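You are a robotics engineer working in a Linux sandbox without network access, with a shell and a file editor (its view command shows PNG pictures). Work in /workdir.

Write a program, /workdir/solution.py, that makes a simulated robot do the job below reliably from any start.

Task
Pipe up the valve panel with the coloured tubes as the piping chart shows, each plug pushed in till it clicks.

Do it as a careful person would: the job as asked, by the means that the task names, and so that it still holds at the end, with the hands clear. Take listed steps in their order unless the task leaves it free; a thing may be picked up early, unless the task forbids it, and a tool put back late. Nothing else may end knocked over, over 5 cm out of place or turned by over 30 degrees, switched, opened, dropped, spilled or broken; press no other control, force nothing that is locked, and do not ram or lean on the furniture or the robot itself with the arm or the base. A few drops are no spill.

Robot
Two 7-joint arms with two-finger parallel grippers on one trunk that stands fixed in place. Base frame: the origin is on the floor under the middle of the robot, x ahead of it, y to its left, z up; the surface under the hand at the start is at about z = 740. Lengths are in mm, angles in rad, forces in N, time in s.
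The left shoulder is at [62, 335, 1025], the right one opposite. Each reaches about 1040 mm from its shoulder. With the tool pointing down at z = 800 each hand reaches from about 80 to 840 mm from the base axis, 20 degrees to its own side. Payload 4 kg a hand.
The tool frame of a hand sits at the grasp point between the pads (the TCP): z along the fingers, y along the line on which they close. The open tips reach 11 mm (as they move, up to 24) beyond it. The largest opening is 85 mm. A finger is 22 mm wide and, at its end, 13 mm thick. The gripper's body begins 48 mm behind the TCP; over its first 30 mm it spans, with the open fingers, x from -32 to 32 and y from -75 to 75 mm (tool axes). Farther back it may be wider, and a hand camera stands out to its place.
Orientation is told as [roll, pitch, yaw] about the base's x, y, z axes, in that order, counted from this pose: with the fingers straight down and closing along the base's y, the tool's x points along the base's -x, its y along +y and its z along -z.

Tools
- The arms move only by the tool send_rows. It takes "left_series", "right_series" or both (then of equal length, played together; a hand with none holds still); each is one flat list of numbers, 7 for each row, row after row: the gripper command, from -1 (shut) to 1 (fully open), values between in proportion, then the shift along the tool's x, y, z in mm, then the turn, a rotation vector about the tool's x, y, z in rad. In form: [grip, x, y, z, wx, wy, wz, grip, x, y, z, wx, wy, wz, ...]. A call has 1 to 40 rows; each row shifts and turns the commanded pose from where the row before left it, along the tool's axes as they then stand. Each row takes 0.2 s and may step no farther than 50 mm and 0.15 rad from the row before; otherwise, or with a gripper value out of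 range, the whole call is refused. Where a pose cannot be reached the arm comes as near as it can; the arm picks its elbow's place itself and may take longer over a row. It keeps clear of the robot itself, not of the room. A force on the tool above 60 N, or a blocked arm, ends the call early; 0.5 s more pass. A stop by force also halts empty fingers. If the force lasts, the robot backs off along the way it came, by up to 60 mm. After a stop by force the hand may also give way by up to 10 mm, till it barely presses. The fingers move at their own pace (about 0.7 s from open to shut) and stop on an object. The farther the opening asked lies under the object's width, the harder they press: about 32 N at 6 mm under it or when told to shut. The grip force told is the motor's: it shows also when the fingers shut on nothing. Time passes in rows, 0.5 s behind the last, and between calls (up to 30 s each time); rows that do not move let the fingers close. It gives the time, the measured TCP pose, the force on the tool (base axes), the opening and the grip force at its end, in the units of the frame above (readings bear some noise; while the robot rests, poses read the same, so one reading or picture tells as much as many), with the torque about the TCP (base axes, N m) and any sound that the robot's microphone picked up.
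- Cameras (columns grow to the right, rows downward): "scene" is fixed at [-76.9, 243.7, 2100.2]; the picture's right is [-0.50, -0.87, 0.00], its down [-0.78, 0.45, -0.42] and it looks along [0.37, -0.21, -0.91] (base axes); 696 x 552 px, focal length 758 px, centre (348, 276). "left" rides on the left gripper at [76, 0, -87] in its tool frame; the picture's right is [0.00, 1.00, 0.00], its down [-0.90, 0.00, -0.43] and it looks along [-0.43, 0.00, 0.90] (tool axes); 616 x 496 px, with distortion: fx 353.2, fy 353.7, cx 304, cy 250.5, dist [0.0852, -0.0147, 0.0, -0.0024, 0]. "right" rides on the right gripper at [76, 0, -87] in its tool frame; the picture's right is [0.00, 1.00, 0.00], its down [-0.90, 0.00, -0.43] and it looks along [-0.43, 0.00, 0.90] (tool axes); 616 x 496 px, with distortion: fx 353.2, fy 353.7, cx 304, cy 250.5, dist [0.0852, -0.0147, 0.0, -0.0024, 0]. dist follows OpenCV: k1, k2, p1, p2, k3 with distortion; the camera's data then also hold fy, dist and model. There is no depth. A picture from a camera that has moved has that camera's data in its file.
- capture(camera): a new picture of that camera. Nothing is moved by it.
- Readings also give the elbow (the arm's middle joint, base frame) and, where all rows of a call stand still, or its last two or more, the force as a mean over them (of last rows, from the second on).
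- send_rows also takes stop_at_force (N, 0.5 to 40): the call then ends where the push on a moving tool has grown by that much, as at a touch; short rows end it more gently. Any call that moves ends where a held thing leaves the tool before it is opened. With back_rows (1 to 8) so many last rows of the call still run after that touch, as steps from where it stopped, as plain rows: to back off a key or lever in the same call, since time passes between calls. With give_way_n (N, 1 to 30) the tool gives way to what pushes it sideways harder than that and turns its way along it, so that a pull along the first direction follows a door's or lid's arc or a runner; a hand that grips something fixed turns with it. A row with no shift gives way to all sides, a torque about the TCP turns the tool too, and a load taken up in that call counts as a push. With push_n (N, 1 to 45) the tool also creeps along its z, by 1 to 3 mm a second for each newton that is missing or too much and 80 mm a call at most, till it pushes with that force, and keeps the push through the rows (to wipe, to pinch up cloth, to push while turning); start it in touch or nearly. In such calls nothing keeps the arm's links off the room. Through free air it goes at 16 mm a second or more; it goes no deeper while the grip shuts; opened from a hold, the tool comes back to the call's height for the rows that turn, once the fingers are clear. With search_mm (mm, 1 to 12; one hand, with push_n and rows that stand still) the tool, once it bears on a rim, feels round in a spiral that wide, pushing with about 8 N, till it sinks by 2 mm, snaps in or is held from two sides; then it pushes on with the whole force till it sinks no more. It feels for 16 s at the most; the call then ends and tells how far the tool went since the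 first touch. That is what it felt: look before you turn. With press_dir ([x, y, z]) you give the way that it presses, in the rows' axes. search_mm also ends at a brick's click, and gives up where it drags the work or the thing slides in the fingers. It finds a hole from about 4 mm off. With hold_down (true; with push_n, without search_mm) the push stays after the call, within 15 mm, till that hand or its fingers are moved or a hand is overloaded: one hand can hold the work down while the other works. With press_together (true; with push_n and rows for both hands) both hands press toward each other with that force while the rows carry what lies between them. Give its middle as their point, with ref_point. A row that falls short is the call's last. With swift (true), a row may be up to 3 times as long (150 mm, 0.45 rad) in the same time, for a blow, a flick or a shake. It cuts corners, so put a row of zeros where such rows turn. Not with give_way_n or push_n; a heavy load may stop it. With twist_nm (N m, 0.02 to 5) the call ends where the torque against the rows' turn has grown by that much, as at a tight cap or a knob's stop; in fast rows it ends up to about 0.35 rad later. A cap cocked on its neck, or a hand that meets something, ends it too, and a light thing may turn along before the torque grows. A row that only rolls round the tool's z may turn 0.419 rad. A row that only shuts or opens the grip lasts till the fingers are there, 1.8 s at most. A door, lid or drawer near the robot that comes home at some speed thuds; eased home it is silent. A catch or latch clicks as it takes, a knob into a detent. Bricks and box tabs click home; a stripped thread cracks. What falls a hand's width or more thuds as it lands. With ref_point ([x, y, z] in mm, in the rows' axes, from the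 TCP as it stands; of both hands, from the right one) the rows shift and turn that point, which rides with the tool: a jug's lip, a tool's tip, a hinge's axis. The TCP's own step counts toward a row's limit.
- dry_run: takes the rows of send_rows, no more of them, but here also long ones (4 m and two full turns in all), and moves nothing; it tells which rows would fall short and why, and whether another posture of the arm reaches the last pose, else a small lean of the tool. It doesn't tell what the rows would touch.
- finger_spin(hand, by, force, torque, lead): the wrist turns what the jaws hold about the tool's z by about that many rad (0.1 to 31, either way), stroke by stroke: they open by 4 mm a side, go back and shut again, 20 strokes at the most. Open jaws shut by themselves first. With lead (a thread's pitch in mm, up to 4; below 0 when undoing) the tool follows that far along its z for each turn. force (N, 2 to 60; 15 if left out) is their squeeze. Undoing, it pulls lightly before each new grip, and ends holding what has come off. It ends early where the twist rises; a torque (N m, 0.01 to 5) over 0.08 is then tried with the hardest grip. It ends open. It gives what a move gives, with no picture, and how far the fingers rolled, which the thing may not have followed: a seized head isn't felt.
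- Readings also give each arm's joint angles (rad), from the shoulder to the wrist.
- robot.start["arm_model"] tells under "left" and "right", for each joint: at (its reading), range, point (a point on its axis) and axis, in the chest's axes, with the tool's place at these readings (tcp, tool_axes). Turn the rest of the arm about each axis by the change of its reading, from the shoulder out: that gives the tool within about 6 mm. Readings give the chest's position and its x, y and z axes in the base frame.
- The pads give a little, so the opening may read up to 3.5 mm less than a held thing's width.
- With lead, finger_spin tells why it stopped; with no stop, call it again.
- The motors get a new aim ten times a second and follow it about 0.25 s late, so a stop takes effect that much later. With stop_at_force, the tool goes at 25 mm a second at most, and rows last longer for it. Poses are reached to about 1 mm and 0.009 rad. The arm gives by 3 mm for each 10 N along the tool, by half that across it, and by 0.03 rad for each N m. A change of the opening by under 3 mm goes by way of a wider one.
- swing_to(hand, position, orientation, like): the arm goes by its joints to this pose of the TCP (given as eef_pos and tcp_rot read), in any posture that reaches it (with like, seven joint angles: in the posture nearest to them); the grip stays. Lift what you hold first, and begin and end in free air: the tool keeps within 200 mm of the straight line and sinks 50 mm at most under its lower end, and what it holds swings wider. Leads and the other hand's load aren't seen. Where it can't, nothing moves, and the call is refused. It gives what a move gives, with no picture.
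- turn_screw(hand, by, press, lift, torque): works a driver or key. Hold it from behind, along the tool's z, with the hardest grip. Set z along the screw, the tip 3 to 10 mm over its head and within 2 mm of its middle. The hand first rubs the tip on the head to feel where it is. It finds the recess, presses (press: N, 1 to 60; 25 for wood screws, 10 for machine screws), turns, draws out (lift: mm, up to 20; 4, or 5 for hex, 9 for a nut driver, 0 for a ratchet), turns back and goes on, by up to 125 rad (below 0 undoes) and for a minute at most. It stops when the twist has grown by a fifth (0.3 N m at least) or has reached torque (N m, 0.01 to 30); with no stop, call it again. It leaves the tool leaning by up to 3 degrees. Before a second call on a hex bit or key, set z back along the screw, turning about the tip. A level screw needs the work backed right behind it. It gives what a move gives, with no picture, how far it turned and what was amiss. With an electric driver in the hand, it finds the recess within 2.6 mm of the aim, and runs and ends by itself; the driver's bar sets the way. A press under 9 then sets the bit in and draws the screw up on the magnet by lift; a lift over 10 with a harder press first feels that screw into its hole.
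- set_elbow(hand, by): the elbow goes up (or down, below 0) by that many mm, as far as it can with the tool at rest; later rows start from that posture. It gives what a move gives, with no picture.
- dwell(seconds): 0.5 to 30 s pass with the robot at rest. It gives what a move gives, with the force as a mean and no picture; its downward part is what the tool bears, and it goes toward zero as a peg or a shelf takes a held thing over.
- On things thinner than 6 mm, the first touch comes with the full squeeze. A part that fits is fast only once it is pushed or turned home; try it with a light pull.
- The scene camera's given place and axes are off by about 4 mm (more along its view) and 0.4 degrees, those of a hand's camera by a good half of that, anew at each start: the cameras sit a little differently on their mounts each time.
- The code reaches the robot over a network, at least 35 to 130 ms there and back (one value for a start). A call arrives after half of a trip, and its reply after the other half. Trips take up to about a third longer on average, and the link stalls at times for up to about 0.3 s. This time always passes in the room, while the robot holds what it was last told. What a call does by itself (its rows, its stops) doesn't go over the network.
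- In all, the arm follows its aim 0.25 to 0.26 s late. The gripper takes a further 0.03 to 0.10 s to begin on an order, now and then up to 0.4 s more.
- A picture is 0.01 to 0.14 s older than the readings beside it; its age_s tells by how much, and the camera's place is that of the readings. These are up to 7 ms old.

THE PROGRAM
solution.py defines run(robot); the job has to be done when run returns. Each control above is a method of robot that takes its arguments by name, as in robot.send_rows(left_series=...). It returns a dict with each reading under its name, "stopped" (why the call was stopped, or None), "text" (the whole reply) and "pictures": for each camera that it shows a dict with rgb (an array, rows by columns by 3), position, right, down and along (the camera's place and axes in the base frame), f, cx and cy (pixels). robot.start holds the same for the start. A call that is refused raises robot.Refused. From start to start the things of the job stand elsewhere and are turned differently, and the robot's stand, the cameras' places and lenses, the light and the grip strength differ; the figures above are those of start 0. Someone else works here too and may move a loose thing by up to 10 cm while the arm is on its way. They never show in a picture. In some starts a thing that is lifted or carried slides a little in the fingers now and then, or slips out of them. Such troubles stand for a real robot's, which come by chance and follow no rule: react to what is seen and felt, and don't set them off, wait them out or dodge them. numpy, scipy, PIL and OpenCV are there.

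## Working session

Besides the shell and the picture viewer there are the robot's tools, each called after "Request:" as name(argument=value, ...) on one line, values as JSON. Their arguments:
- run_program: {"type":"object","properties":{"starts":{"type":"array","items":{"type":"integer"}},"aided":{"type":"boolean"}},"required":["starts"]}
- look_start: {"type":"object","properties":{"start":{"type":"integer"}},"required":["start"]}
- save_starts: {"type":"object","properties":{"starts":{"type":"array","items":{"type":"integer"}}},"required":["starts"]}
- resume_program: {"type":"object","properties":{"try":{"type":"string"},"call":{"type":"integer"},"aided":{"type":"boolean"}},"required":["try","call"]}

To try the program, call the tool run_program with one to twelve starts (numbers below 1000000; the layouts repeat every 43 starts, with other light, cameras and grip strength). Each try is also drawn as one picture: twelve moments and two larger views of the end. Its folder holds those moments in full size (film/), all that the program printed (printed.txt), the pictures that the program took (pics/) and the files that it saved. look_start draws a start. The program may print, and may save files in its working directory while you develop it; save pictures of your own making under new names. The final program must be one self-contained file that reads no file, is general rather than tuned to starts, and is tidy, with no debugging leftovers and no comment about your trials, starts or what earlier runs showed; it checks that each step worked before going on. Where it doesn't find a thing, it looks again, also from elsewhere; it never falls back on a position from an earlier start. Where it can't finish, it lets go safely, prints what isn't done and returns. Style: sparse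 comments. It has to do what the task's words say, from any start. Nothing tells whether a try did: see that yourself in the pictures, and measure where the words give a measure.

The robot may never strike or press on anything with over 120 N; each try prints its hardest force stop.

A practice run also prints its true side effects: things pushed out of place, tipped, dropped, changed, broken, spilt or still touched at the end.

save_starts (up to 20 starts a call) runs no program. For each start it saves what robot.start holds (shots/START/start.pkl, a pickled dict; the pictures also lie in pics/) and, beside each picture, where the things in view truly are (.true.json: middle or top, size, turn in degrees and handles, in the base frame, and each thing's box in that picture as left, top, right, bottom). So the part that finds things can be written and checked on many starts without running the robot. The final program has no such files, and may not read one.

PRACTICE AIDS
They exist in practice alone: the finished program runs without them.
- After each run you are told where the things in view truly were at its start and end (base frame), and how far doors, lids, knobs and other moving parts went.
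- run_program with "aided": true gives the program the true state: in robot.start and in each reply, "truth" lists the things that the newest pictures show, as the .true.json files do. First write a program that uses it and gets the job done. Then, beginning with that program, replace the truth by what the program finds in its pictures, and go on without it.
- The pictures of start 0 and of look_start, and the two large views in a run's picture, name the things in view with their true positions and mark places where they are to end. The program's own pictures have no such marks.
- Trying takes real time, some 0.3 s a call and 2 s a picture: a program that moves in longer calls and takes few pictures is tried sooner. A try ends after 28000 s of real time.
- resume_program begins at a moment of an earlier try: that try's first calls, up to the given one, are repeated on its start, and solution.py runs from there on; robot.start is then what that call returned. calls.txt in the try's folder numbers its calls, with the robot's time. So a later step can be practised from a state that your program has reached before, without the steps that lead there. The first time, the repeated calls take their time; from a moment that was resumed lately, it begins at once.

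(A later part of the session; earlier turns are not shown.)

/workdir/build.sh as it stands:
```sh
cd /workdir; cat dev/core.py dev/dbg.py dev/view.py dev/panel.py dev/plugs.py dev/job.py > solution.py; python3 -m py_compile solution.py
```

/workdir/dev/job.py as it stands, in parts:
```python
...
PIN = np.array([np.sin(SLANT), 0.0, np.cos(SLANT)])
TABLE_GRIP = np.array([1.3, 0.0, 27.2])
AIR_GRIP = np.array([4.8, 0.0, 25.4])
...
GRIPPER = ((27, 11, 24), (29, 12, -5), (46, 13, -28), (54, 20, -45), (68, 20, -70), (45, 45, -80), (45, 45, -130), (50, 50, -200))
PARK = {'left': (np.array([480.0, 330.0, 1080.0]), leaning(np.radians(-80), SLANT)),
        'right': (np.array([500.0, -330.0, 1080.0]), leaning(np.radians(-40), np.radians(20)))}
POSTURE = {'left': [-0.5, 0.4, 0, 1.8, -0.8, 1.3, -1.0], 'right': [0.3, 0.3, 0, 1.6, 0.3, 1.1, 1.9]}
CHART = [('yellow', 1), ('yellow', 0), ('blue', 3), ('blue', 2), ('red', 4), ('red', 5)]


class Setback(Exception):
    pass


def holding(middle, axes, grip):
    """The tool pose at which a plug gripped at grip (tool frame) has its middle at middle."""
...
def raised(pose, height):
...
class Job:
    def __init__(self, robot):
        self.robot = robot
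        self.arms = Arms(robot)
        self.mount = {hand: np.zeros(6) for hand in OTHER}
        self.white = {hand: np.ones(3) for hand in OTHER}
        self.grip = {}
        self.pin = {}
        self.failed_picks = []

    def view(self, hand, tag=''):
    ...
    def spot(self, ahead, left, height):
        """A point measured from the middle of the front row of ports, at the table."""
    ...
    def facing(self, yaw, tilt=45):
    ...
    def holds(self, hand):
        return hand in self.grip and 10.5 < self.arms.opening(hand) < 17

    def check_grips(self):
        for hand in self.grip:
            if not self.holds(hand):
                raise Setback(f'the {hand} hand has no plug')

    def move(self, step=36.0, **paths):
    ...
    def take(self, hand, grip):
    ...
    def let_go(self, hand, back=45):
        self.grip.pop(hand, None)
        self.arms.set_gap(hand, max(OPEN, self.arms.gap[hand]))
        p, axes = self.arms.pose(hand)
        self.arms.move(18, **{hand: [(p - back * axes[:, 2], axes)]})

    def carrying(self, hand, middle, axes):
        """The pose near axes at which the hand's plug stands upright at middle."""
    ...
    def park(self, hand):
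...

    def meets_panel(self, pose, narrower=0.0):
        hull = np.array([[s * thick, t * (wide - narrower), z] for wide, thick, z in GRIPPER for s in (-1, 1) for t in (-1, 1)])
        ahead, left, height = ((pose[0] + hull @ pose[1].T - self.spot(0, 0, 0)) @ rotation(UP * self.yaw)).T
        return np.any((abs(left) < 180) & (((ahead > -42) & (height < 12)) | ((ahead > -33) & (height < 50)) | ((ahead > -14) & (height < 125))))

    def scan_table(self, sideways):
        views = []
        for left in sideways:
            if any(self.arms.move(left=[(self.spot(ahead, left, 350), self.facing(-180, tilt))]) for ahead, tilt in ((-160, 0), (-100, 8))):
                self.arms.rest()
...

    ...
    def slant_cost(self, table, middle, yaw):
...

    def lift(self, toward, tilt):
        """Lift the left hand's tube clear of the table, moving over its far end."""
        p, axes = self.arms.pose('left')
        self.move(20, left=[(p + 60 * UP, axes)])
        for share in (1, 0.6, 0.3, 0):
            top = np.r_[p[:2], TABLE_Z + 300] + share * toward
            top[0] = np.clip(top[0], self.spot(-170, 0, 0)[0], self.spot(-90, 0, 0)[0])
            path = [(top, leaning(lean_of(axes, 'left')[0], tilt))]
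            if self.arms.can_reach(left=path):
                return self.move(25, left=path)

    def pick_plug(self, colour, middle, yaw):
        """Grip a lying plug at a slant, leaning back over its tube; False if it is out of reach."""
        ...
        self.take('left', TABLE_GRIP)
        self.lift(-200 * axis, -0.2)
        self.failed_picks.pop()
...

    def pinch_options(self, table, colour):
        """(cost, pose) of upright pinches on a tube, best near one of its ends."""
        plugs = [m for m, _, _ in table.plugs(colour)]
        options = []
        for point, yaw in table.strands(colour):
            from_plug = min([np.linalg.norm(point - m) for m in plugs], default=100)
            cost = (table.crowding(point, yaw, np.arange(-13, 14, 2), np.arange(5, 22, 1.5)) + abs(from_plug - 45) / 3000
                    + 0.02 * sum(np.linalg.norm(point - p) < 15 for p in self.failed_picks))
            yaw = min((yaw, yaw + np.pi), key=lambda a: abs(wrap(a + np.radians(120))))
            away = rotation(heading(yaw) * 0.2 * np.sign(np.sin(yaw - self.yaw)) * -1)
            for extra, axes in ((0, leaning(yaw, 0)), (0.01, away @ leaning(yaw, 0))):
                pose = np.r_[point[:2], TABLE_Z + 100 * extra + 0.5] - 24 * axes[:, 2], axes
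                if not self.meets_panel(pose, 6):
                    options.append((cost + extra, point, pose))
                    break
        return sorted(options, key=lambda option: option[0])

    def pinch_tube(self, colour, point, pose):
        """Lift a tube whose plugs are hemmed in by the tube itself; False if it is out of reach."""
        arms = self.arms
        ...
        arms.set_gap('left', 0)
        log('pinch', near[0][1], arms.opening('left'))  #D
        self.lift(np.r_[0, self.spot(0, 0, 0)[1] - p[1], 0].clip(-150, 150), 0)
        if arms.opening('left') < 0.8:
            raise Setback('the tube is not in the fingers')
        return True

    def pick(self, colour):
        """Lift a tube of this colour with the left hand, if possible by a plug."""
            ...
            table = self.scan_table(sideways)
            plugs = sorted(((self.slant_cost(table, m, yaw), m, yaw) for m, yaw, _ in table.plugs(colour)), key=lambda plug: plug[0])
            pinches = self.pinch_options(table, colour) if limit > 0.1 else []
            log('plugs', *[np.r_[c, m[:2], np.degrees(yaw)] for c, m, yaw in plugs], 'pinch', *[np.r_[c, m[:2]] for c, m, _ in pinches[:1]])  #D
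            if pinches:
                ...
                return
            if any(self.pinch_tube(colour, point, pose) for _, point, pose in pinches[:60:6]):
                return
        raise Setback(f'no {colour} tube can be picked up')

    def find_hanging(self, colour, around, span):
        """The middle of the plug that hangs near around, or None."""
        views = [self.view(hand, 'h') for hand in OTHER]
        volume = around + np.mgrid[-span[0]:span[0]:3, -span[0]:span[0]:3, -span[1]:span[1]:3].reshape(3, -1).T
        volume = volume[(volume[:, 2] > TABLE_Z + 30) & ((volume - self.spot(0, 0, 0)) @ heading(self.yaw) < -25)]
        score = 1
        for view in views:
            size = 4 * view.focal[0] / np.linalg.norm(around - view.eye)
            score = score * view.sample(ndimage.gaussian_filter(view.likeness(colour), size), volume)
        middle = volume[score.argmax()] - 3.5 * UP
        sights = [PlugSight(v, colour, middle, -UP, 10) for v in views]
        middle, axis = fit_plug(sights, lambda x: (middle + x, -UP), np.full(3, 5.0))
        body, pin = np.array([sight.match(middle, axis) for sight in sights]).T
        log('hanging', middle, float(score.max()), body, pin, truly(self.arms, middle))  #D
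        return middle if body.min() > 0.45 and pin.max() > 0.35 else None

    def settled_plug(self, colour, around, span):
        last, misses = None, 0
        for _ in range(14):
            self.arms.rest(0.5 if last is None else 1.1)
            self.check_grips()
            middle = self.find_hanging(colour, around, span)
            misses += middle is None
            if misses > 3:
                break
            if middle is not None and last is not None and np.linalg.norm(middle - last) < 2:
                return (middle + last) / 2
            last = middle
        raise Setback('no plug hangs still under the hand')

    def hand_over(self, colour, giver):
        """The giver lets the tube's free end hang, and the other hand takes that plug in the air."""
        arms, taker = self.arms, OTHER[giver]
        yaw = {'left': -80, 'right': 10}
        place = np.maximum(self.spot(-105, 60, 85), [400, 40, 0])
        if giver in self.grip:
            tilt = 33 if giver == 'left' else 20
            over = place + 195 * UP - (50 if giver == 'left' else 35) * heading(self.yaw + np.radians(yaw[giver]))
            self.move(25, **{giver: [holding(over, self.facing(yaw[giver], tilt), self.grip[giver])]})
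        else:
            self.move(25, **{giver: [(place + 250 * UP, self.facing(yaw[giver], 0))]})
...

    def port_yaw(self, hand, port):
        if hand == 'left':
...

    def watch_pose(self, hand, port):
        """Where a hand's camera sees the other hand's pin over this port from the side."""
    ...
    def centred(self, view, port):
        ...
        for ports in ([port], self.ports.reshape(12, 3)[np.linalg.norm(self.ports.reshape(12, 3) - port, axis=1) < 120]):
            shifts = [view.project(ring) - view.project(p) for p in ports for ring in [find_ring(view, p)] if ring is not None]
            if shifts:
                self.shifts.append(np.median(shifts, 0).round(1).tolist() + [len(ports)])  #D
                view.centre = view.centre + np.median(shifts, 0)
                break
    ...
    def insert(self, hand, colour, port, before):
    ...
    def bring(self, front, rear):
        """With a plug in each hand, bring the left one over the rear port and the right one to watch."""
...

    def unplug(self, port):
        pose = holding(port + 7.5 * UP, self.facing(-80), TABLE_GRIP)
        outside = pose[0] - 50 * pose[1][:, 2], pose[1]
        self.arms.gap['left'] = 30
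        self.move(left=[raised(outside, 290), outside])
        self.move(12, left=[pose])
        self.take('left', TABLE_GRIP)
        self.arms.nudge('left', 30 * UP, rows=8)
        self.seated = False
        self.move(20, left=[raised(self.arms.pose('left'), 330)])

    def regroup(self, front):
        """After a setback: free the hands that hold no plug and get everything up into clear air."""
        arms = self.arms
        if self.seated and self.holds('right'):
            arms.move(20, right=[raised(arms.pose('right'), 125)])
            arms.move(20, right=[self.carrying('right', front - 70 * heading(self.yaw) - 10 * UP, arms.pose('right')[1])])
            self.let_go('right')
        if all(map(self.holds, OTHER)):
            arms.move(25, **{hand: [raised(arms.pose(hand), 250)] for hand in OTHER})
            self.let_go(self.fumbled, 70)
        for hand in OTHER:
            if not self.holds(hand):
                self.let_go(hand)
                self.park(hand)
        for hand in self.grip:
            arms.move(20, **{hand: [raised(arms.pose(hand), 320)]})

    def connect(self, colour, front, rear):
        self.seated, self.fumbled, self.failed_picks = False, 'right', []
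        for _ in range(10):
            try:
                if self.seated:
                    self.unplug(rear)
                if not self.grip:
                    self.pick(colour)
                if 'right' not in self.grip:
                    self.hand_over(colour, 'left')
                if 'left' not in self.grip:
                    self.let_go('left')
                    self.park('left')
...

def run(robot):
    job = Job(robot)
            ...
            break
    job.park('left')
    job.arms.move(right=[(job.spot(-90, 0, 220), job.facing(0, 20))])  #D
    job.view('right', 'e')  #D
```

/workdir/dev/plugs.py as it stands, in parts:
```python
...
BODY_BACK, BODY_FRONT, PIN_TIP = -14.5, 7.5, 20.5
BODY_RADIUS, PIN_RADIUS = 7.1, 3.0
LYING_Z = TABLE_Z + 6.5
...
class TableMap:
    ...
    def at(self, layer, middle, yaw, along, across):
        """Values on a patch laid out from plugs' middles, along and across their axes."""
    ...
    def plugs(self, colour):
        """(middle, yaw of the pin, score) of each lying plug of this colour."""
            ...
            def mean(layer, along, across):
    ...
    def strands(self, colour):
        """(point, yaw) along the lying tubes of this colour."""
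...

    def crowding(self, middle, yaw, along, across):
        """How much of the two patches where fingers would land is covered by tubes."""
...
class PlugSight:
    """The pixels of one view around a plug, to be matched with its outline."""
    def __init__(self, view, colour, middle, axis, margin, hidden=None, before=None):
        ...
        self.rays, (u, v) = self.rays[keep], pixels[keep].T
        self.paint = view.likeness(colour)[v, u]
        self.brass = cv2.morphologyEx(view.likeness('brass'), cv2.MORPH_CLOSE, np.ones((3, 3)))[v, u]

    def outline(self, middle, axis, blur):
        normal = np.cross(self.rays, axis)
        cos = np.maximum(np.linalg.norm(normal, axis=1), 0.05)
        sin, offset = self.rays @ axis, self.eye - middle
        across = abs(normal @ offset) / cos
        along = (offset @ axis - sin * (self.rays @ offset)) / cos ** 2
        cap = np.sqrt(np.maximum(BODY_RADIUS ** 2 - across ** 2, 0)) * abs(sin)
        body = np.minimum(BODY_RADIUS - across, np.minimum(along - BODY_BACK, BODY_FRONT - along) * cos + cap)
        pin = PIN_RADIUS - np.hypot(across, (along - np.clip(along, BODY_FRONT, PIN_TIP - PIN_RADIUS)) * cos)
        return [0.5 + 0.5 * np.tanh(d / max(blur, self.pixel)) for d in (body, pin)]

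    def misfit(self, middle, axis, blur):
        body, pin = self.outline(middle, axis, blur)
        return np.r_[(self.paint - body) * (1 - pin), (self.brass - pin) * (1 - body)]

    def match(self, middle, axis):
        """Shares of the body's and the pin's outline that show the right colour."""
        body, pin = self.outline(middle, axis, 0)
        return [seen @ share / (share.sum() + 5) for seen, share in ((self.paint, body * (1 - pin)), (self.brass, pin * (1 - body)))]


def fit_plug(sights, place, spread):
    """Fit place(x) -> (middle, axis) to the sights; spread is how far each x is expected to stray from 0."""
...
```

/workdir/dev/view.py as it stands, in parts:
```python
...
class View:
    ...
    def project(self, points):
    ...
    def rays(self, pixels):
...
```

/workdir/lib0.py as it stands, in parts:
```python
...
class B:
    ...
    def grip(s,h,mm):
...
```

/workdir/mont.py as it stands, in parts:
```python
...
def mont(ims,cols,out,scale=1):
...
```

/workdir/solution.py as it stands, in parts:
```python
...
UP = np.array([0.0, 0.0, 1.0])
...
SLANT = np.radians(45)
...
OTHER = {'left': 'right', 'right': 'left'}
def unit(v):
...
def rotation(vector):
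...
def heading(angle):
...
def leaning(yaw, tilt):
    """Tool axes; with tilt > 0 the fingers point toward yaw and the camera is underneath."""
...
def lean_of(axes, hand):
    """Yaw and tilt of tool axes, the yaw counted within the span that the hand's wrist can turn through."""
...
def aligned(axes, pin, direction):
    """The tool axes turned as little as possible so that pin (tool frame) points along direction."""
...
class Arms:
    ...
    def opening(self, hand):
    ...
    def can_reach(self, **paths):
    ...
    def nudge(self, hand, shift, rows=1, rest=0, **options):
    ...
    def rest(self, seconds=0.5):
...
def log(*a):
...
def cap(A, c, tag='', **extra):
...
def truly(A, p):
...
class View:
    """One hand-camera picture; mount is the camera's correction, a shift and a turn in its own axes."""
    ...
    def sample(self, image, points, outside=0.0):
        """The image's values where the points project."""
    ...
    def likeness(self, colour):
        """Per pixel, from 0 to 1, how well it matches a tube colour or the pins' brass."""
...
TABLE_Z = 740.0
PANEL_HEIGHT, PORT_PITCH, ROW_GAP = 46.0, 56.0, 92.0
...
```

```bash
cd /workdir && python3 - <<'E'
import re
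p='dev/job.py'; s=open(p).read()
def rep(a,b,cnt=1):
    global s
    assert s.count(a)>=1,a
    s=s.replace(a,b) if cnt==0 else s.replace(a,b,cnt)
def between(a,b,new):
    global s
    i=s.index(a); j=s.index(b,i); s=s[:i]+new+s[j:]
rep("'right': (np.array([500.0, -330.0, 1080.0]), leaning(np.radians(-40), np.radians(20)))}","'right': (np.array([500.0, -420.0, 1080.0]), leaning(np.radians(-20), np.radians(25)))}")
rep("        self.failed_picks = []\n","        self.pinched = False\n        self.failed_picks = []\n        self.piped = []\n")
between("    def meets_panel","    def scan_table",'''    def meets_panel(self, pose, narrower=0.0):
        hull = np.array([[s * thick, t * (wide - narrower), z] for wide, thick, z in GRIPPER for s in (-1, 1) for t in (-1, 1)])
        ahead, left, height = ((pose[0] + hull @ pose[1].T - self.spot(0, 0, 0)) @ rotation(UP * self.yaw)).T
        piped = left < (2.5 - min(self.piped, default=99)) * PORT_PITCH + 45
        return np.any((abs(left) < 185) & (((ahead > -42) & (height < 12)) | ((ahead > -33) & (height < 53))
                                           | (piped & (ahead > -14) & (height < 125))))

''')
between("    def lift(","    def pick_plug",'''    def lift(self, toward, tilt):
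        """Lift the left hand's tube clear of the table, at first straight up, so that tubes across it slide off."""
        p, axes = self.arms.pose('left')
        self.move(14, left=[(p + 60 * UP, axes), (p + 170 * UP + 0.2 * toward, axes)])
        for share in (0.5, 0.25, 0):
            top = np.r_[p[:2], TABLE_Z + 310] + share * toward
            top[0] = np.clip(top[0], self.spot(-170, 0, 0)[0], self.spot(-90, 0, 0)[0])
            path = [(top, leaning(lean_of(axes, 'left')[0], tilt))]
            if self.arms.can_reach(left=path):
                return self.move(20, left=path)

''')
rep("self.lift(-200 * axis, -0.2)","self.lift(-200 * axis, -0.4)")
rep("""        log('pinch', near[0][1], arms.opening('left'))  #D
        self.lift(np.r_[0, self.spot(0, 0, 0)[1] - p[1], 0].clip(-150, 150), 0)
        if arms.opening('left') < 0.8:
            raise Setback('the tube is not in the fingers')
""","""        log('pinch', near[0][1], arms.opening('left'))  #D
        self.pinched = True
        self.lift(np.r_[0, self.spot(0, 0, 0)[1] - p[1], 0].clip(-200, 200), 0)
""")
rep("""        return hand in self.grip and 10.5 < self.arms.opening(hand) < 17

    def check_grips(self):
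        for hand in self.grip:
            if not self.holds(hand):
                raise Setback(f'the {hand} hand has no plug')
""","""        if hand == 'left' and self.pinched:
            return self.arms.opening(hand) > 1.0
        return hand in self.grip and 10.5 < self.arms.opening(hand) < 17

    def check_grips(self):
        for hand in [*self.grip] + ['left'] * self.pinched:
            if not self.holds(hand):
                raise Setback(f'the {hand} hand has lost its hold')
""")
rep("""        self.grip.pop(hand, None)
""","""        self.grip.pop(hand, None)
        self.pinched &= hand == 'right'
""")
rep("""            plugs = sorted(((self.slant_cost(table, m, yaw), m, yaw) for m, yaw, _ in table.plugs(colour)), key=lambda plug: plug[0])
""","""            plugs = [(self.slant_cost(table, m, yaw), m, yaw) for m, yaw, _ in table.plugs(colour)]
            plugs.sort(key=lambda plug: plug[0] + 0.03 * table.burden(colour, *plug[1:]))
""")
rep("np.r_[c, m[:2], np.degrees(yaw)] for c, m, yaw in plugs]","[round(c, 2), round(table.burden(colour, m, yaw), 1), *np.r_[m[:2], np.degrees(yaw)].round().astype(int).tolist()] for c, m, yaw in plugs]")
between("    def find_hanging","    def port_yaw",'''    def find_hanging(self, colour, around, span):
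        """The middle and axis of the plug that hangs near around, or None."""
        views = [self.view(hand, 'h') for hand in OTHER]
        volume = around + np.mgrid[-span[0]:span[0]:3, -span[0]:span[0]:3, -span[1]:span[1]:3].reshape(3, -1).T
        volume = volume[(volume[:, 2] > TABLE_Z + 30) & ((volume - self.spot(0, 0, 0)) @ heading(self.yaw) < -25)]
        score = 1
        for view in views:
            size = 4 * view.focal[0] / np.linalg.norm(around - view.eye)
            score = score * view.sample(ndimage.gaussian_filter(view.likeness(colour), size), volume)
        blob = volume[score.argmax()]
        sights = [PlugSight(view, colour, blob - 3.5 * UP, -UP, 16) for view in views]
        guesses = [-UP] + [unit(0.7 * heading(angle) - UP) for angle in np.arange(8) * np.pi / 4]
        lean = min(guesses, key=lambda a: sum(np.sum(sight.misfit(blob + 3.5 * a, a, 1.5) ** 2) for sight in sights))
        middle, axis = fit_plug(sights, lambda x: (blob + 3.5 * lean + x[:3], unit(lean + [x[3], x[4], 0])), np.array([5, 5, 5, 0.2, 0.2]))
        body, pin = np.array([sight.match(middle, axis) for sight in sights]).T
        log('hanging', middle, 'tilt', round(np.degrees(np.arccos(-axis[2]))), body, pin, truly(self.arms, middle))  #D
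        return (middle, axis) if body.min() > 0.5 and (pin.max() > 0.3 or body.min() > 0.7) else None

    def settled_plug(self, colour, around, span):
        last, misses = None, 0
        for _ in range(14):
            self.arms.rest(0.5 if last is None else 1.1)
            self.check_grips()
            plug = self.find_hanging(colour, around, span)
            misses += plug is None
            if misses > 3:
                break
            if plug and last and np.linalg.norm(plug[0] - last[0]) < 2:
                return (plug[0] + last[0]) / 2, unit(plug[1] + last[1])
            last = plug
        raise Setback('no plug hangs still under the hand')

    def hand_over(self, colour, giver, attempt):
        """The giver lets the tube's free end hang, and the other hand takes that plug in the air."""
        arms, taker = self.arms, OTHER[giver]
        yaw = {'left': -80 - 10 * (attempt % 2), 'right': (0, -15, 10)[attempt % 3]}
        place = np.maximum(self.spot(-110, 60, 105), [410, 50, 0]) + [0, 25 * (attempt % 2), 0]
        ahead = {hand: heading(self.yaw + np.radians(yaw[hand])) for hand in OTHER}
        if giver in self.grip:
            tilt, overhang = (33, 50) if giver == 'left' else (20, 35)
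            over = holding(place + 195 * UP - overhang * ahead[giver], self.facing(yaw[giver], tilt), self.grip[giver])
        else:
            over = place + 235 * UP, self.facing(yaw[giver], 0)
        self.move(25, **{giver: [over]})
        axes = self.facing(yaw[taker])
        arms.gap[taker] = 44
        self.move(**{taker: [holding(place - 90 * ahead[taker] + 30 * UP - 15 * axes[:, 1], axes, AIR_GRIP)]})
        arms.rest(1)
        middle, axis = self.find_hanging(colour, place, (70, 70)) or self.settled_plug(colour, place, (100, 100))
        if np.linalg.norm(middle - place) > 35:
            self.move(8, **{giver: [(over[0] + place - middle, over[1])]})
            middle, axis = self.settled_plug(colour, place, (50, 50))
        self.move(**{taker: [holding(middle - 50 * ahead[taker] + 15 * UP, axes, AIR_GRIP)]})
        middle, axis = self.settled_plug(colour, middle, (40, 20))
        for share in (1, 0.6, 0.3) if axis[2] > -np.cos(0.12) else ():
            tilted = aligned(axes, PIN, unit(share * axis - (1 - share) * UP))
            if arms.can_reach(**{taker: self.grasp_path(middle, tilted)}):
                axes = tilted
                break
        self.move(15, **{taker: self.grasp_path(middle, axes)})
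        self.take(taker, AIR_GRIP)

    def grasp_path(self, middle, axes):
        across = axes @ [np.cos(SLANT), 0, -np.sin(SLANT)]
        return [holding(middle + distance * across, axes, AIR_GRIP) for distance in (40, 0)]

    def release_pinch(self):
        """Raise the tube until it can swing free of the table, then open the left hand."""
        (left, left_axes), (right, right_axes) = self.arms.pose('left'), self.arms.pose('right')
        rise = (TABLE_Z + 320 - right[2]) * UP
        aside = (left[2] - right[2]) * (0.4 * heading(self.yaw + np.pi / 2) - 0.15 * UP)
        self.move(20, left=[(left + rise + aside, left_axes)], right=[(right + rise, right_axes)])
        self.let_go('left')
        self.park('left')

    def lay_down(self, hand):
        """Lay the hand's tube on the table in front of the panel."""
        side = 1 if hand == 'left' else -1
        axes = self.facing(-90 * side if hand == 'left' else -60, 10)
        start, end = (np.maximum(self.spot(-130, left * side, height), [400, -400, 0]) for left, height in ((-60, 270), (130, 60)))
        self.arms.move(20, **{hand: [(start, axes), (end, axes)]})
        self.let_go(hand)
        self.park(hand)

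''')
between("    def unplug","def run(",'''    def unplug(self, port):
        pose = holding(port + 7.5 * UP, self.facing(-80), TABLE_GRIP)
        outside = pose[0] - 50 * pose[1][:, 2], pose[1]
        self.arms.gap['left'] = 30
        self.move(left=[raised(outside, 290), outside])
        self.move(12, left=[pose])
        self.seated = False
        self.take('left', TABLE_GRIP)
        self.arms.nudge('left', 30 * UP, rows=8)
        self.move(20, left=[raised(self.arms.pose('left'), 330)])

    def regroup(self, front, give_up):
        """After a setback: free the hands that have no good hold and get everything up into clear air."""
        arms = self.arms
        if self.seated and self.holds('right') and (self.fumbled or give_up):
            arms.move(20, right=[raised(arms.pose('right'), 125)])
            arms.move(20, right=[self.carrying('right', front - 70 * heading(self.yaw) - 10 * UP, arms.pose('right')[1])])
            self.let_go('right')
        if self.pinched and self.holds('right'):
            self.let_go('left')
        if all(map(self.holds, OTHER)):
            arms.move(25, **{hand: [raised(arms.pose(hand), 300)] for hand in OTHER})
            self.let_go(self.fumbled or 'right', 70)
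        self.fumbled = None
        for hand in OTHER:
            if not self.holds(hand):
                self.let_go(hand)
                self.park(hand)
        for hand in filter(self.holds, OTHER):
            arms.move(20, **{hand: [raised(arms.pose(hand), 130 if self.seated else 320)]})
            if give_up:
                self.lay_down(hand)

    def plug_rear(self, colour, front, rear, attempt):
        if not self.grip and not self.pinched:
            self.pick(colour)
        if 'right' not in self.grip:
            self.hand_over(colour, 'left', attempt)
        if self.pinched:
            self.release_pinch()
        if 'left' not in self.grip:
            self.hand_over(colour, 'right', attempt)
        self.bring(front, rear)
        self.arms.rest()
        self.insert('left', colour, rear, self.view('right', 'b'))
        self.seated = True
        p, axes = self.arms.pose('left')
        self.move(25, left=[(p - 60 * axes[:, 2], axes)])

    def plug_front(self, colour, front):
        self.move(25, right=[self.carrying('right', front + 90 * UP, self.facing(self.port_yaw('right', front)))])
        self.move(25, left=[self.watch_pose('left', front)])
        self.arms.rest()
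        self.insert('right', colour, front, self.view('left', 'b'))
        p, axes = self.arms.pose('right')
        self.arms.move(right=[(p - 70 * axes[:, 2], axes)])
        self.view('right', 'd')  #D
        self.park('right')
        self.arms.move(left=[raised(self.arms.pose('left'), 290)])

    def connect(self, colour, front, rear):
        self.seated, self.fumbled, self.failed_picks = False, None, []
        for attempt in range(ATTEMPTS):
            try:
                if self.seated and 'right' not in self.grip:
                    self.unplug(rear)
                if not self.seated:
                    self.plug_rear(colour, front, rear, attempt)
                self.plug_front(colour, front)
                return True
            except Setback as setback:
                log('SETBACK t%.0f' % self.arms.state['clock'], setback, [self.arms.opening(h) for h in OTHER])  #D
                cap(self.arms, 'scene', 'x')  #D
                self.regroup(front, attempt % 4 == 3)
        return False


''')
rep("class Setback","ATTEMPTS = 8\n\n\nclass Setback")
s=s.replace("('red', 5)]\n\n\nATTEMPTS","('red', 5)]\nATTEMPTS")
rep("""            break
    job.park('left')""","""            break
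        job.piped.append(column)
    job.park('left')""")
open(p,'w').write(s)
p='dev/plugs.py'; s=open(p).read()
rep("    def crowding(",'''    def burden(self, colour, middle, yaw):
        """How much other tubes touch or cross the tube behind this plug, counting more near the plug."""
        point, course, total = middle - 20 * heading(yaw), yaw + np.pi, 0
        turns = np.linspace(-0.45, 0.45, 13)
        for weight in np.linspace(1, 0.1, 22):
            fit = self.at(self.layers[colour], point, course + turns, np.arange(3, 22, 2), [0]).mean(-1) - 0.3 * abs(turns)
            course += turns[fit.argmax()]
            point = point + 8 * heading(course)
            total += weight * self.crowding(point, course, [-2, 2], np.array([5.5, 7.5]))
        return total

    def crowding(''')
open(p,'w').write(s)
E
sh build.sh
cat > off.py <<'E'
import pickle,glob,sys,os,numpy as np
os.chdir('/tmp'); sys.path.insert(0,'/workdir')
import solution as S
from solution import *
S.log=lambda *a: print(*[np.round(x, 2).tolist() if isinstance(x, (np.ndarray, float)) else x for x in a])
class Fake:
    def __init__(s,st): s.start=st
def load(f): return pickle.load(open(f,'rb'))
def job_from(files):
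    rs=[load(f) for f in files]
    J=Job(Fake(rs[0]['state'])); J.ports=rs[0]['ports']
    d=J.ports[1,0]-J.ports[0,0]; J.yaw=np.arctan2(d[1],d[0]); J.grip=rs[0]['grip']; J.pin={h:PIN for h in J.grip}
    J.arms.truth=[t for r in rs for t in r.get('truth',[])]
    def view(hand,tag=''):
        r=next(r for r in rs if hand in r['pictures']); return View(r['pictures'][hand],r['mount'],r['white'])
    J.view=view; J.arms.rest=lambda *a: None
    return J,rs
def pics(run,tag): return sorted(glob.glob(f'/workdir/runs/{run}/c*_{tag}.pkl'))
def colours(run):
    out={};c=None
    for l in open(f'/workdir/runs/{run}/log.txt'):
        if l.startswith('=== TUBE'): c=(l.split()[3],int(l.split()[2]))
        if l.startswith('pic'): out[l.split()[1]]=c
    return out
E
cat > t6.py <<'E'
from off import *
import time
for run,step in (('017_start2',5),('017_start7',8),('017_start11',14)):
    fs=pics(run,'h'); C=colours(run)
    for i in range(0,len(fs)//2,step):
        J,rs=job_from(fs[2*i:2*i+2]); t=time.time()
        J.find_hanging(C[os.path.basename(fs[2*i])[:-4]][0],np.maximum(J.spot(-105,60,85),[400,40,0]),(70,70))
    print(time.time()-t)
E
python3 t6.py
```

```text
hanging [493.89, 40.66, 816.89] tilt 4 [0.73, 0.84] [0.0, 0.62] TRUE [0.1, -0.7, 0.1] tilt 3
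hanging [488.46, 82.03, 812.66] tilt 1 [0.68, 0.93] [0.0, 0.75] TRUE [-17.5, 47.0, -66.7] tilt 90
hanging [495.52, 40.9, 819.58] tilt 4 [0.75, 0.8] [0.0, 0.66] TRUE [0.5, -0.9, 0.4] tilt 1
hanging [474.46, 64.11, 824.06] tilt 33 [0.66, 0.66] [0.0, 0.55] TRUE [-5.5, -2.1, 2.9] tilt 30
hanging [472.24, 62.2, 824.24] tilt 28 [0.64, 0.64] [0.0, 0.45] TRUE [-6.2, -3.2, 2.8] tilt 30
hanging [471.12, 62.82, 825.2] tilt 29 [0.65, 0.65] [0.0, 0.5] TRUE [-4.1, -1.8, 2.8] tilt 30
hanging [472.36, 61.27, 823.69] tilt 30 [0.66, 0.65] [0.0, 0.49] TRUE [-5.4, -1.3, 3.3] tilt 30
hanging [472.05, 63.18, 822.98] tilt 38 [0.65, 0.7] [0.0, 0.57] TRUE [-5.0, -1.2, 5.0] tilt 30
hanging [473.99, 63.61, 825.0] tilt 32 [0.65, 0.66] [0.0, 0.55] TRUE [-5.0, -2.6, 3.0] tilt 30
hanging [472.95, 62.76, 825.19] tilt 32 [0.66, 0.66] [0.0, 0.54] TRUE [-5.9, -1.8, 2.8] tilt 30
hanging [473.5, 63.43, 827.18] tilt 29 [0.65, 0.66] [0.0, 0.49] TRUE [-6.5, -3.4, 1.8] tilt 30
hanging [471.94, 62.12, 826.38] tilt 32 [0.66, 0.66] [0.0, 0.52] TRUE [-4.9, -1.1, 2.6] tilt 30
0.7790148258209229
hanging [431.8, 69.45, 818.32] tilt 2 [0.77, 0.82] [0.13, 0.68] TRUE [1.2, 0.5, -0.3] tilt 1
hanging [430.86, 25.82, 823.9] tilt 38 [0.98, 0.84] [0.0, 0.2] TRUE [-80.9, 31.2, -76.9] tilt 89
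hanging [432.0, 29.18, 822.73] tilt 45 [0.96, 0.85] [0.03, 0.68] TRUE [-82.0, 27.8, -75.7] tilt 89
hanging [426.39, 109.89, 816.76] tilt 15 [0.88, 0.75] [0.68, 0.21] TRUE [-76.4, -52.9, -69.8] tilt 90
hanging [396.67, 102.5, 824.49] tilt 23 [0.44, 0.71] [0.0, 0.32] TRUE [-2.7, 2.5, 1.5] tilt 24
hanging [403.37, 95.84, 823.86] tilt 25 [0.63, 0.69] [0.0, 0.6] TRUE [-4.4, -2.8, 2.1] tilt 27
hanging [403.31, 95.76, 822.59] tilt 26 [0.64, 0.7] [0.0, 0.66] TRUE [-4.3, -0.8, 2.4] tilt 27
hanging [401.35, 93.46, 821.54] tilt 34 [0.62, 0.74] [0.0, 0.63] TRUE [-4.3, 0.5, 3.5] tilt 26
hanging [402.09, 93.37, 823.51] tilt 33 [0.62, 0.72] [0.0, 0.66] TRUE [-4.1, -0.4, 3.5] tilt 26
hanging [403.61, 95.9, 822.15] tilt 28 [0.63, 0.71] [0.0, 0.65] TRUE [-5.6, -0.9, 3.9] tilt 27
0.9346842765808105
hanging [517.61, 15.28, 872.46] tilt 13 [0.9, 0.8] [0.0, 0.6] TRUE [56.4, -6.3, -126.5] tilt 90
hanging [481.47, 84.37, 820.83] tilt 15 [0.83, 0.7] [0.65, 0.03] TRUE [-53.5, 18.6, -74.8] tilt 90
hanging [481.25, 83.79, 818.59] tilt 15 [0.83, 0.72] [0.67, 0.0] TRUE [-53.2, 19.2, -72.6] tilt 90
hanging [483.47, 82.91, 820.18] tilt 16 [0.83, 0.72] [0.63, 0.02] TRUE [-55.5, 20.1, -74.2] tilt 90
0.6671068668365479
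```

```bash
cd /workdir && cat >> off.py <<'E'
import cv2
def crop(view,middle,axis,half=32,size=300,extra=None):
    c=view.project(middle); px=np.linalg.norm(middle-view.eye)/view.focal[0]; k=size/(2*half/px)
    M=np.array([[k,0,size/2-k*c[0]],[0,k,size/2-k*c[1]]])
    im=cv2.warpAffine(np.clip(view.rgb,0,255).astype(np.uint8)[...,::-1],M,(size,size),flags=cv2.INTER_CUBIC)
    s=PlugSight(view,'red',middle,axis,1)
    g=np.mgrid[0:size,0:size].reshape(2,-1).T[:,::-1]; s.rays=view.rays((g-M[:,2])/k); s.pixel=0.01
    for m in s.outline(middle,axis,0):
        cs,_=cv2.findContours((m.reshape(size,size)>0.5).astype(np.uint8),cv2.RETR_LIST,cv2.CHAIN_APPROX_NONE); cv2.drawContours(im,cs,-1,(0,255,0),1)
    for p in extra if extra is not None else []:
        q=view.project(p)*k+M[:,2]; cv2.drawMarker(im,tuple(q.astype(int)),(255,0,255),0,10,1)
    return im
from mont import mont
E
cat > t6.py <<'E'
from off import *
ims=[]
for run,i in (('017_start2',15),('017_start7',40),('017_start7',8),('017_start11',14)):
    fs=pics(run,'h'); C=colours(run)
    J,rs=job_from(fs[2*i:2*i+2])
    m,a=J.find_hanging(C[os.path.basename(fs[2*i])[:-4]][0],np.maximum(J.spot(-105,60,85),[400,40,0]),(70,70))
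    ims+=[crop(J.view(h),m,a,extra=[np.array(t['centre']) for t in J.arms.truth if 'plug' in t['name']]) for h in OTHER]
mont(ims,4,'/workdir/v/a.png',1)
E
python3 t6.py
```

```text
hanging [474.46, 64.11, 824.06] tilt 33 [0.66, 0.66] [0.0, 0.55] TRUE [-5.5, -2.1, 2.9] tilt 30
hanging [403.37, 95.84, 823.86] tilt 25 [0.63, 0.69] [0.0, 0.6] TRUE [-4.4, -2.8, 2.1] tilt 27
hanging [430.86, 25.82, 823.9] tilt 38 [0.98, 0.84] [0.0, 0.2] TRUE [-80.9, 31.2, -76.9] tilt 89
hanging [481.47, 84.37, 820.83] tilt 15 [0.83, 0.7] [0.65, 0.03] TRUE [-53.5, 18.6, -74.8] tilt 90
```

View /workdir/v/a.png

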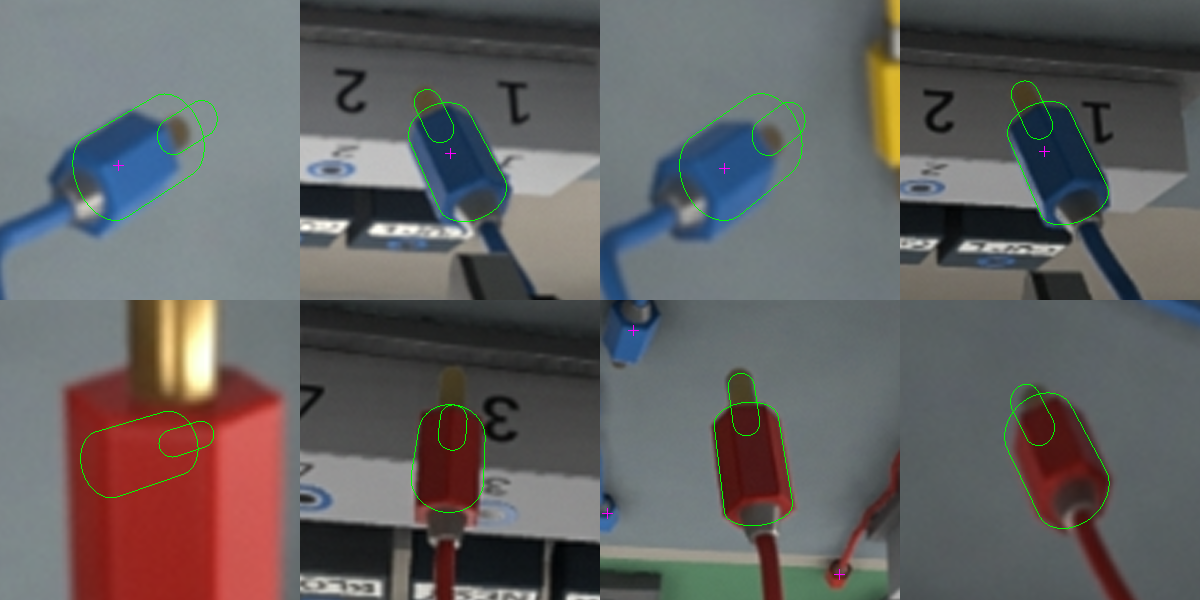

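```bash
cd /workdir && ls runs/016_start0/*.pkl | wc -l; python3 - <<'E'
import pickle,glob
fs=sorted(glob.glob('runs/016_start0/*.pkl'))
print([f.split('/')[-1][1:-4] for f in fs[-26:]]); print(pickle.load(open(fs[-5],'rb')).keys())
E
```

```text
116
['091_right_g', '092_right_g', '093_left_g', '094_right_g', '095_left_g', '096_left_d', '097_right_d', '098_scene_x', '099_left_t', '100_left_p', '101_left_h', '102_right_h', '103_left_h', '104_right_h', '105_scene_x', '106_left_g', '107_right_g', '108_left_g', '109_right_g', '110_right_g', '111_left_g', '112_right_g', '113_left_g', '114_left_d', '115_right_d', '116_scene_x']
dict_keys(['stopped', 'text', 'taken', 'truth', 'pictures', 'state', 'mount', 'white', 'panel'])
```

```bash
cd /workdir && cat > ed.py <<'E'
class Ed:
    def __init__(s,p): s.p='/workdir/dev/'+p; s.s=open(s.p).read()
    def rep(s,a,b,all=False):
        assert a in s.s,a
        s.s=s.s.replace(a,b) if all else s.s.replace(a,b,1)
    def between(s,a,b,new):
        i=s.s.index(a); j=s.s.index(b,i) if b else len(s.s); s.s=s.s[:i]+new+s.s[j:]
    def __enter__(s): return s
    def __exit__(s,t,*a):
        if t is None: open(s.p,'w').write(s.s)
E
python3 - <<'E'
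from ed import Ed
with Ed('job.py') as e:
    e.between("    def pinch_options","    def pinch_tube",'''    def pinch_options(self, table, colour):
        """(cost, point, pose) of upright pinches on a tube, best just behind a plug that faces away from the camera."""
        plugs = table.plugs(colour)
        options = []
        for point, yaw in table.strands(colour):
            behind = [(np.linalg.norm(m - point), pin) for m, pin, _ in plugs if (m - point) @ heading(pin) > 0.93 * np.linalg.norm(m - point)]
            distance, toward = min(behind, default=(130, np.radians(-270)))
            yaw += np.pi * (np.cos(yaw - toward) < 0)
            cost = (table.crowding(point, yaw, np.arange(-13, 14, 2), np.arange(5, 22, 1.5)) + abs(min(distance, 130) - 45) / 2000
                    + 0.02 * sum(np.linalg.norm(point - p) < 15 for p in self.failed_picks))
            for lean in (0, 0.2):
                axes = rotation(heading(yaw) * -lean * np.sign(np.sin(yaw - self.yaw))) @ leaning(yaw, 0)
                pose = np.r_[point[:2], TABLE_Z + 0.5 + 5 * lean] - 24 * axes[:, 2], axes
                if not self.meets_panel(pose, 6):
                    options.append((cost + lean / 20, point, pose))
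                    break
        return sorted(options, key=lambda option: option[0])

''')
    e.rep("""            if any(self.pinch_tube(colour, point, pose) for _, point, pose in pinches[:60:6]):
                return
""","""            while pinches:
                _, point, pose = pinches[0]
                if self.pinch_tube(colour, point, pose):
                    return
                pinches = [option for option in pinches if np.linalg.norm(option[1] - point) > 20]
""")
with Ed('plugs.py') as e:
    e.rep("BODY_RADIUS, PIN_RADIUS = 7.1, 3.0","BODY_RADIUS, PIN_RADIUS, COLLAR_RADIUS = 7.1, 3.0, 4.2")
    e.between("    def outline","    def match",'''    def outline(self, middle, axis, blur):
        """Per pixel, how much of the coloured body and of the pin shows."""
        normal = np.cross(self.rays, axis)
        cos = np.maximum(np.linalg.norm(normal, axis=1), 0.05)
        sin, offset = self.rays @ axis, self.eye - middle
        across = abs(normal @ offset) / cos
        along = (offset @ axis - sin * (self.rays @ offset)) / cos ** 2

        def cylinder(radius, start, end):
            cap = np.sqrt(np.maximum(radius ** 2 - across ** 2, 0)) * abs(sin)
            return np.minimum(radius - across, np.minimum(along - start, end - along) * cos + cap)

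        tip = PIN_RADIUS - np.hypot(across, (along - np.clip(along, BODY_FRONT, PIN_TIP - PIN_RADIUS)) * cos)
        body, collar, pin = (0.5 + 0.5 * np.tanh(d / max(blur, self.pixel)) for d in (
            cylinder(BODY_RADIUS, BODY_BACK, BODY_FRONT), cylinder(COLLAR_RADIUS, -PIN_TIP, BODY_BACK), tip))
        return (body * (1 - collar), pin * (1 - body)) if offset @ axis < 0 else (body * (1 - pin), pin)

    def misfit(self, middle, axis, blur):
        body, pin = self.outline(middle, axis, blur)
        return np.r_[self.paint - body - self.alike * pin, self.brass - pin - (self.alike > 0) * body]

''')
    e.rep("((self.paint, body * (1 - pin)), (self.brass, pin * (1 - body)))","((self.paint, body), (self.brass, pin))")
    e.rep("        self.paint = view","        self.alike = 0.5 * (colour == 'yellow')\n        self.paint = view")
E
sh build.sh; python3 t6.py
```

```text
hanging [470.01, 62.63, 827.26] tilt 30 [0.8, 0.76] [0.08, 0.47] TRUE [-1.0, -0.6, -0.3] tilt 30
hanging [398.32, 93.91, 827.16] tilt 25 [0.72, 0.78] [0.02, 0.58] TRUE [0.7, -0.9, -1.2] tilt 27
hanging [433.74, 25.69, 819.5] tilt 43 [0.98, 0.79] [0.0, 0.34] TRUE [-83.7, 31.3, -72.5] tilt 89
hanging [481.55, 85.35, 822.11] tilt 13 [0.93, 0.81] [0.62, 0.09] TRUE [-53.6, 17.7, -76.1] tilt 90
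```

View /workdir/v/a.png

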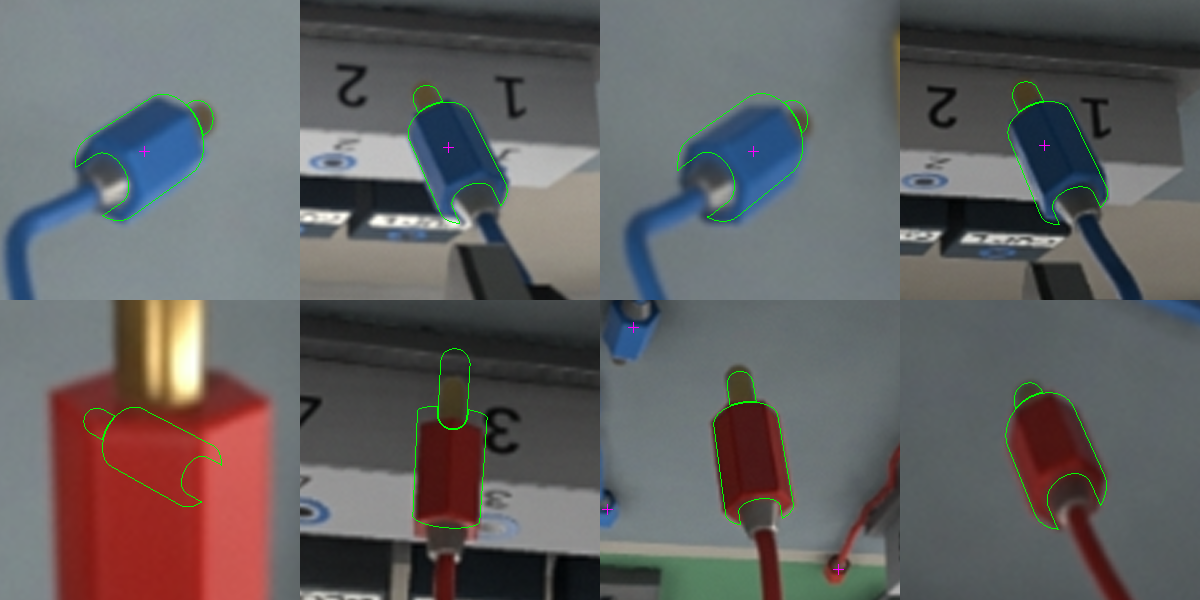

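```bash
cd /workdir && python3 - <<'E'
from ed import Ed
with Ed('job.py') as e:
    e.rep("        return (middle, axis) if body.min() > 0.5 and (pin.max() > 0.3 or body.min() > 0.7) else None",
"""        unblocked = all(sight.paint.sum() < 0.5 * len(sight.paint) for sight in sights)
        return (middle, axis) if unblocked and body.min() > 0.55 and (pin.max() > 0.3 or body.min() > 0.7) else None""")
    e.rep("shifts = [view.project(ring) - view.project(p) for","shifts = [ring - p for")
    e.rep("view.centre = view.centre + np.median(shifts, 0)","view.eye = view.eye - np.median(shifts, 0)")
    e.rep("np.median(shifts, 0).round(1).tolist()","np.median(shifts, 0)[:2].round(1).tolist()")
E
sh build.sh
```

```text
(no output)
```

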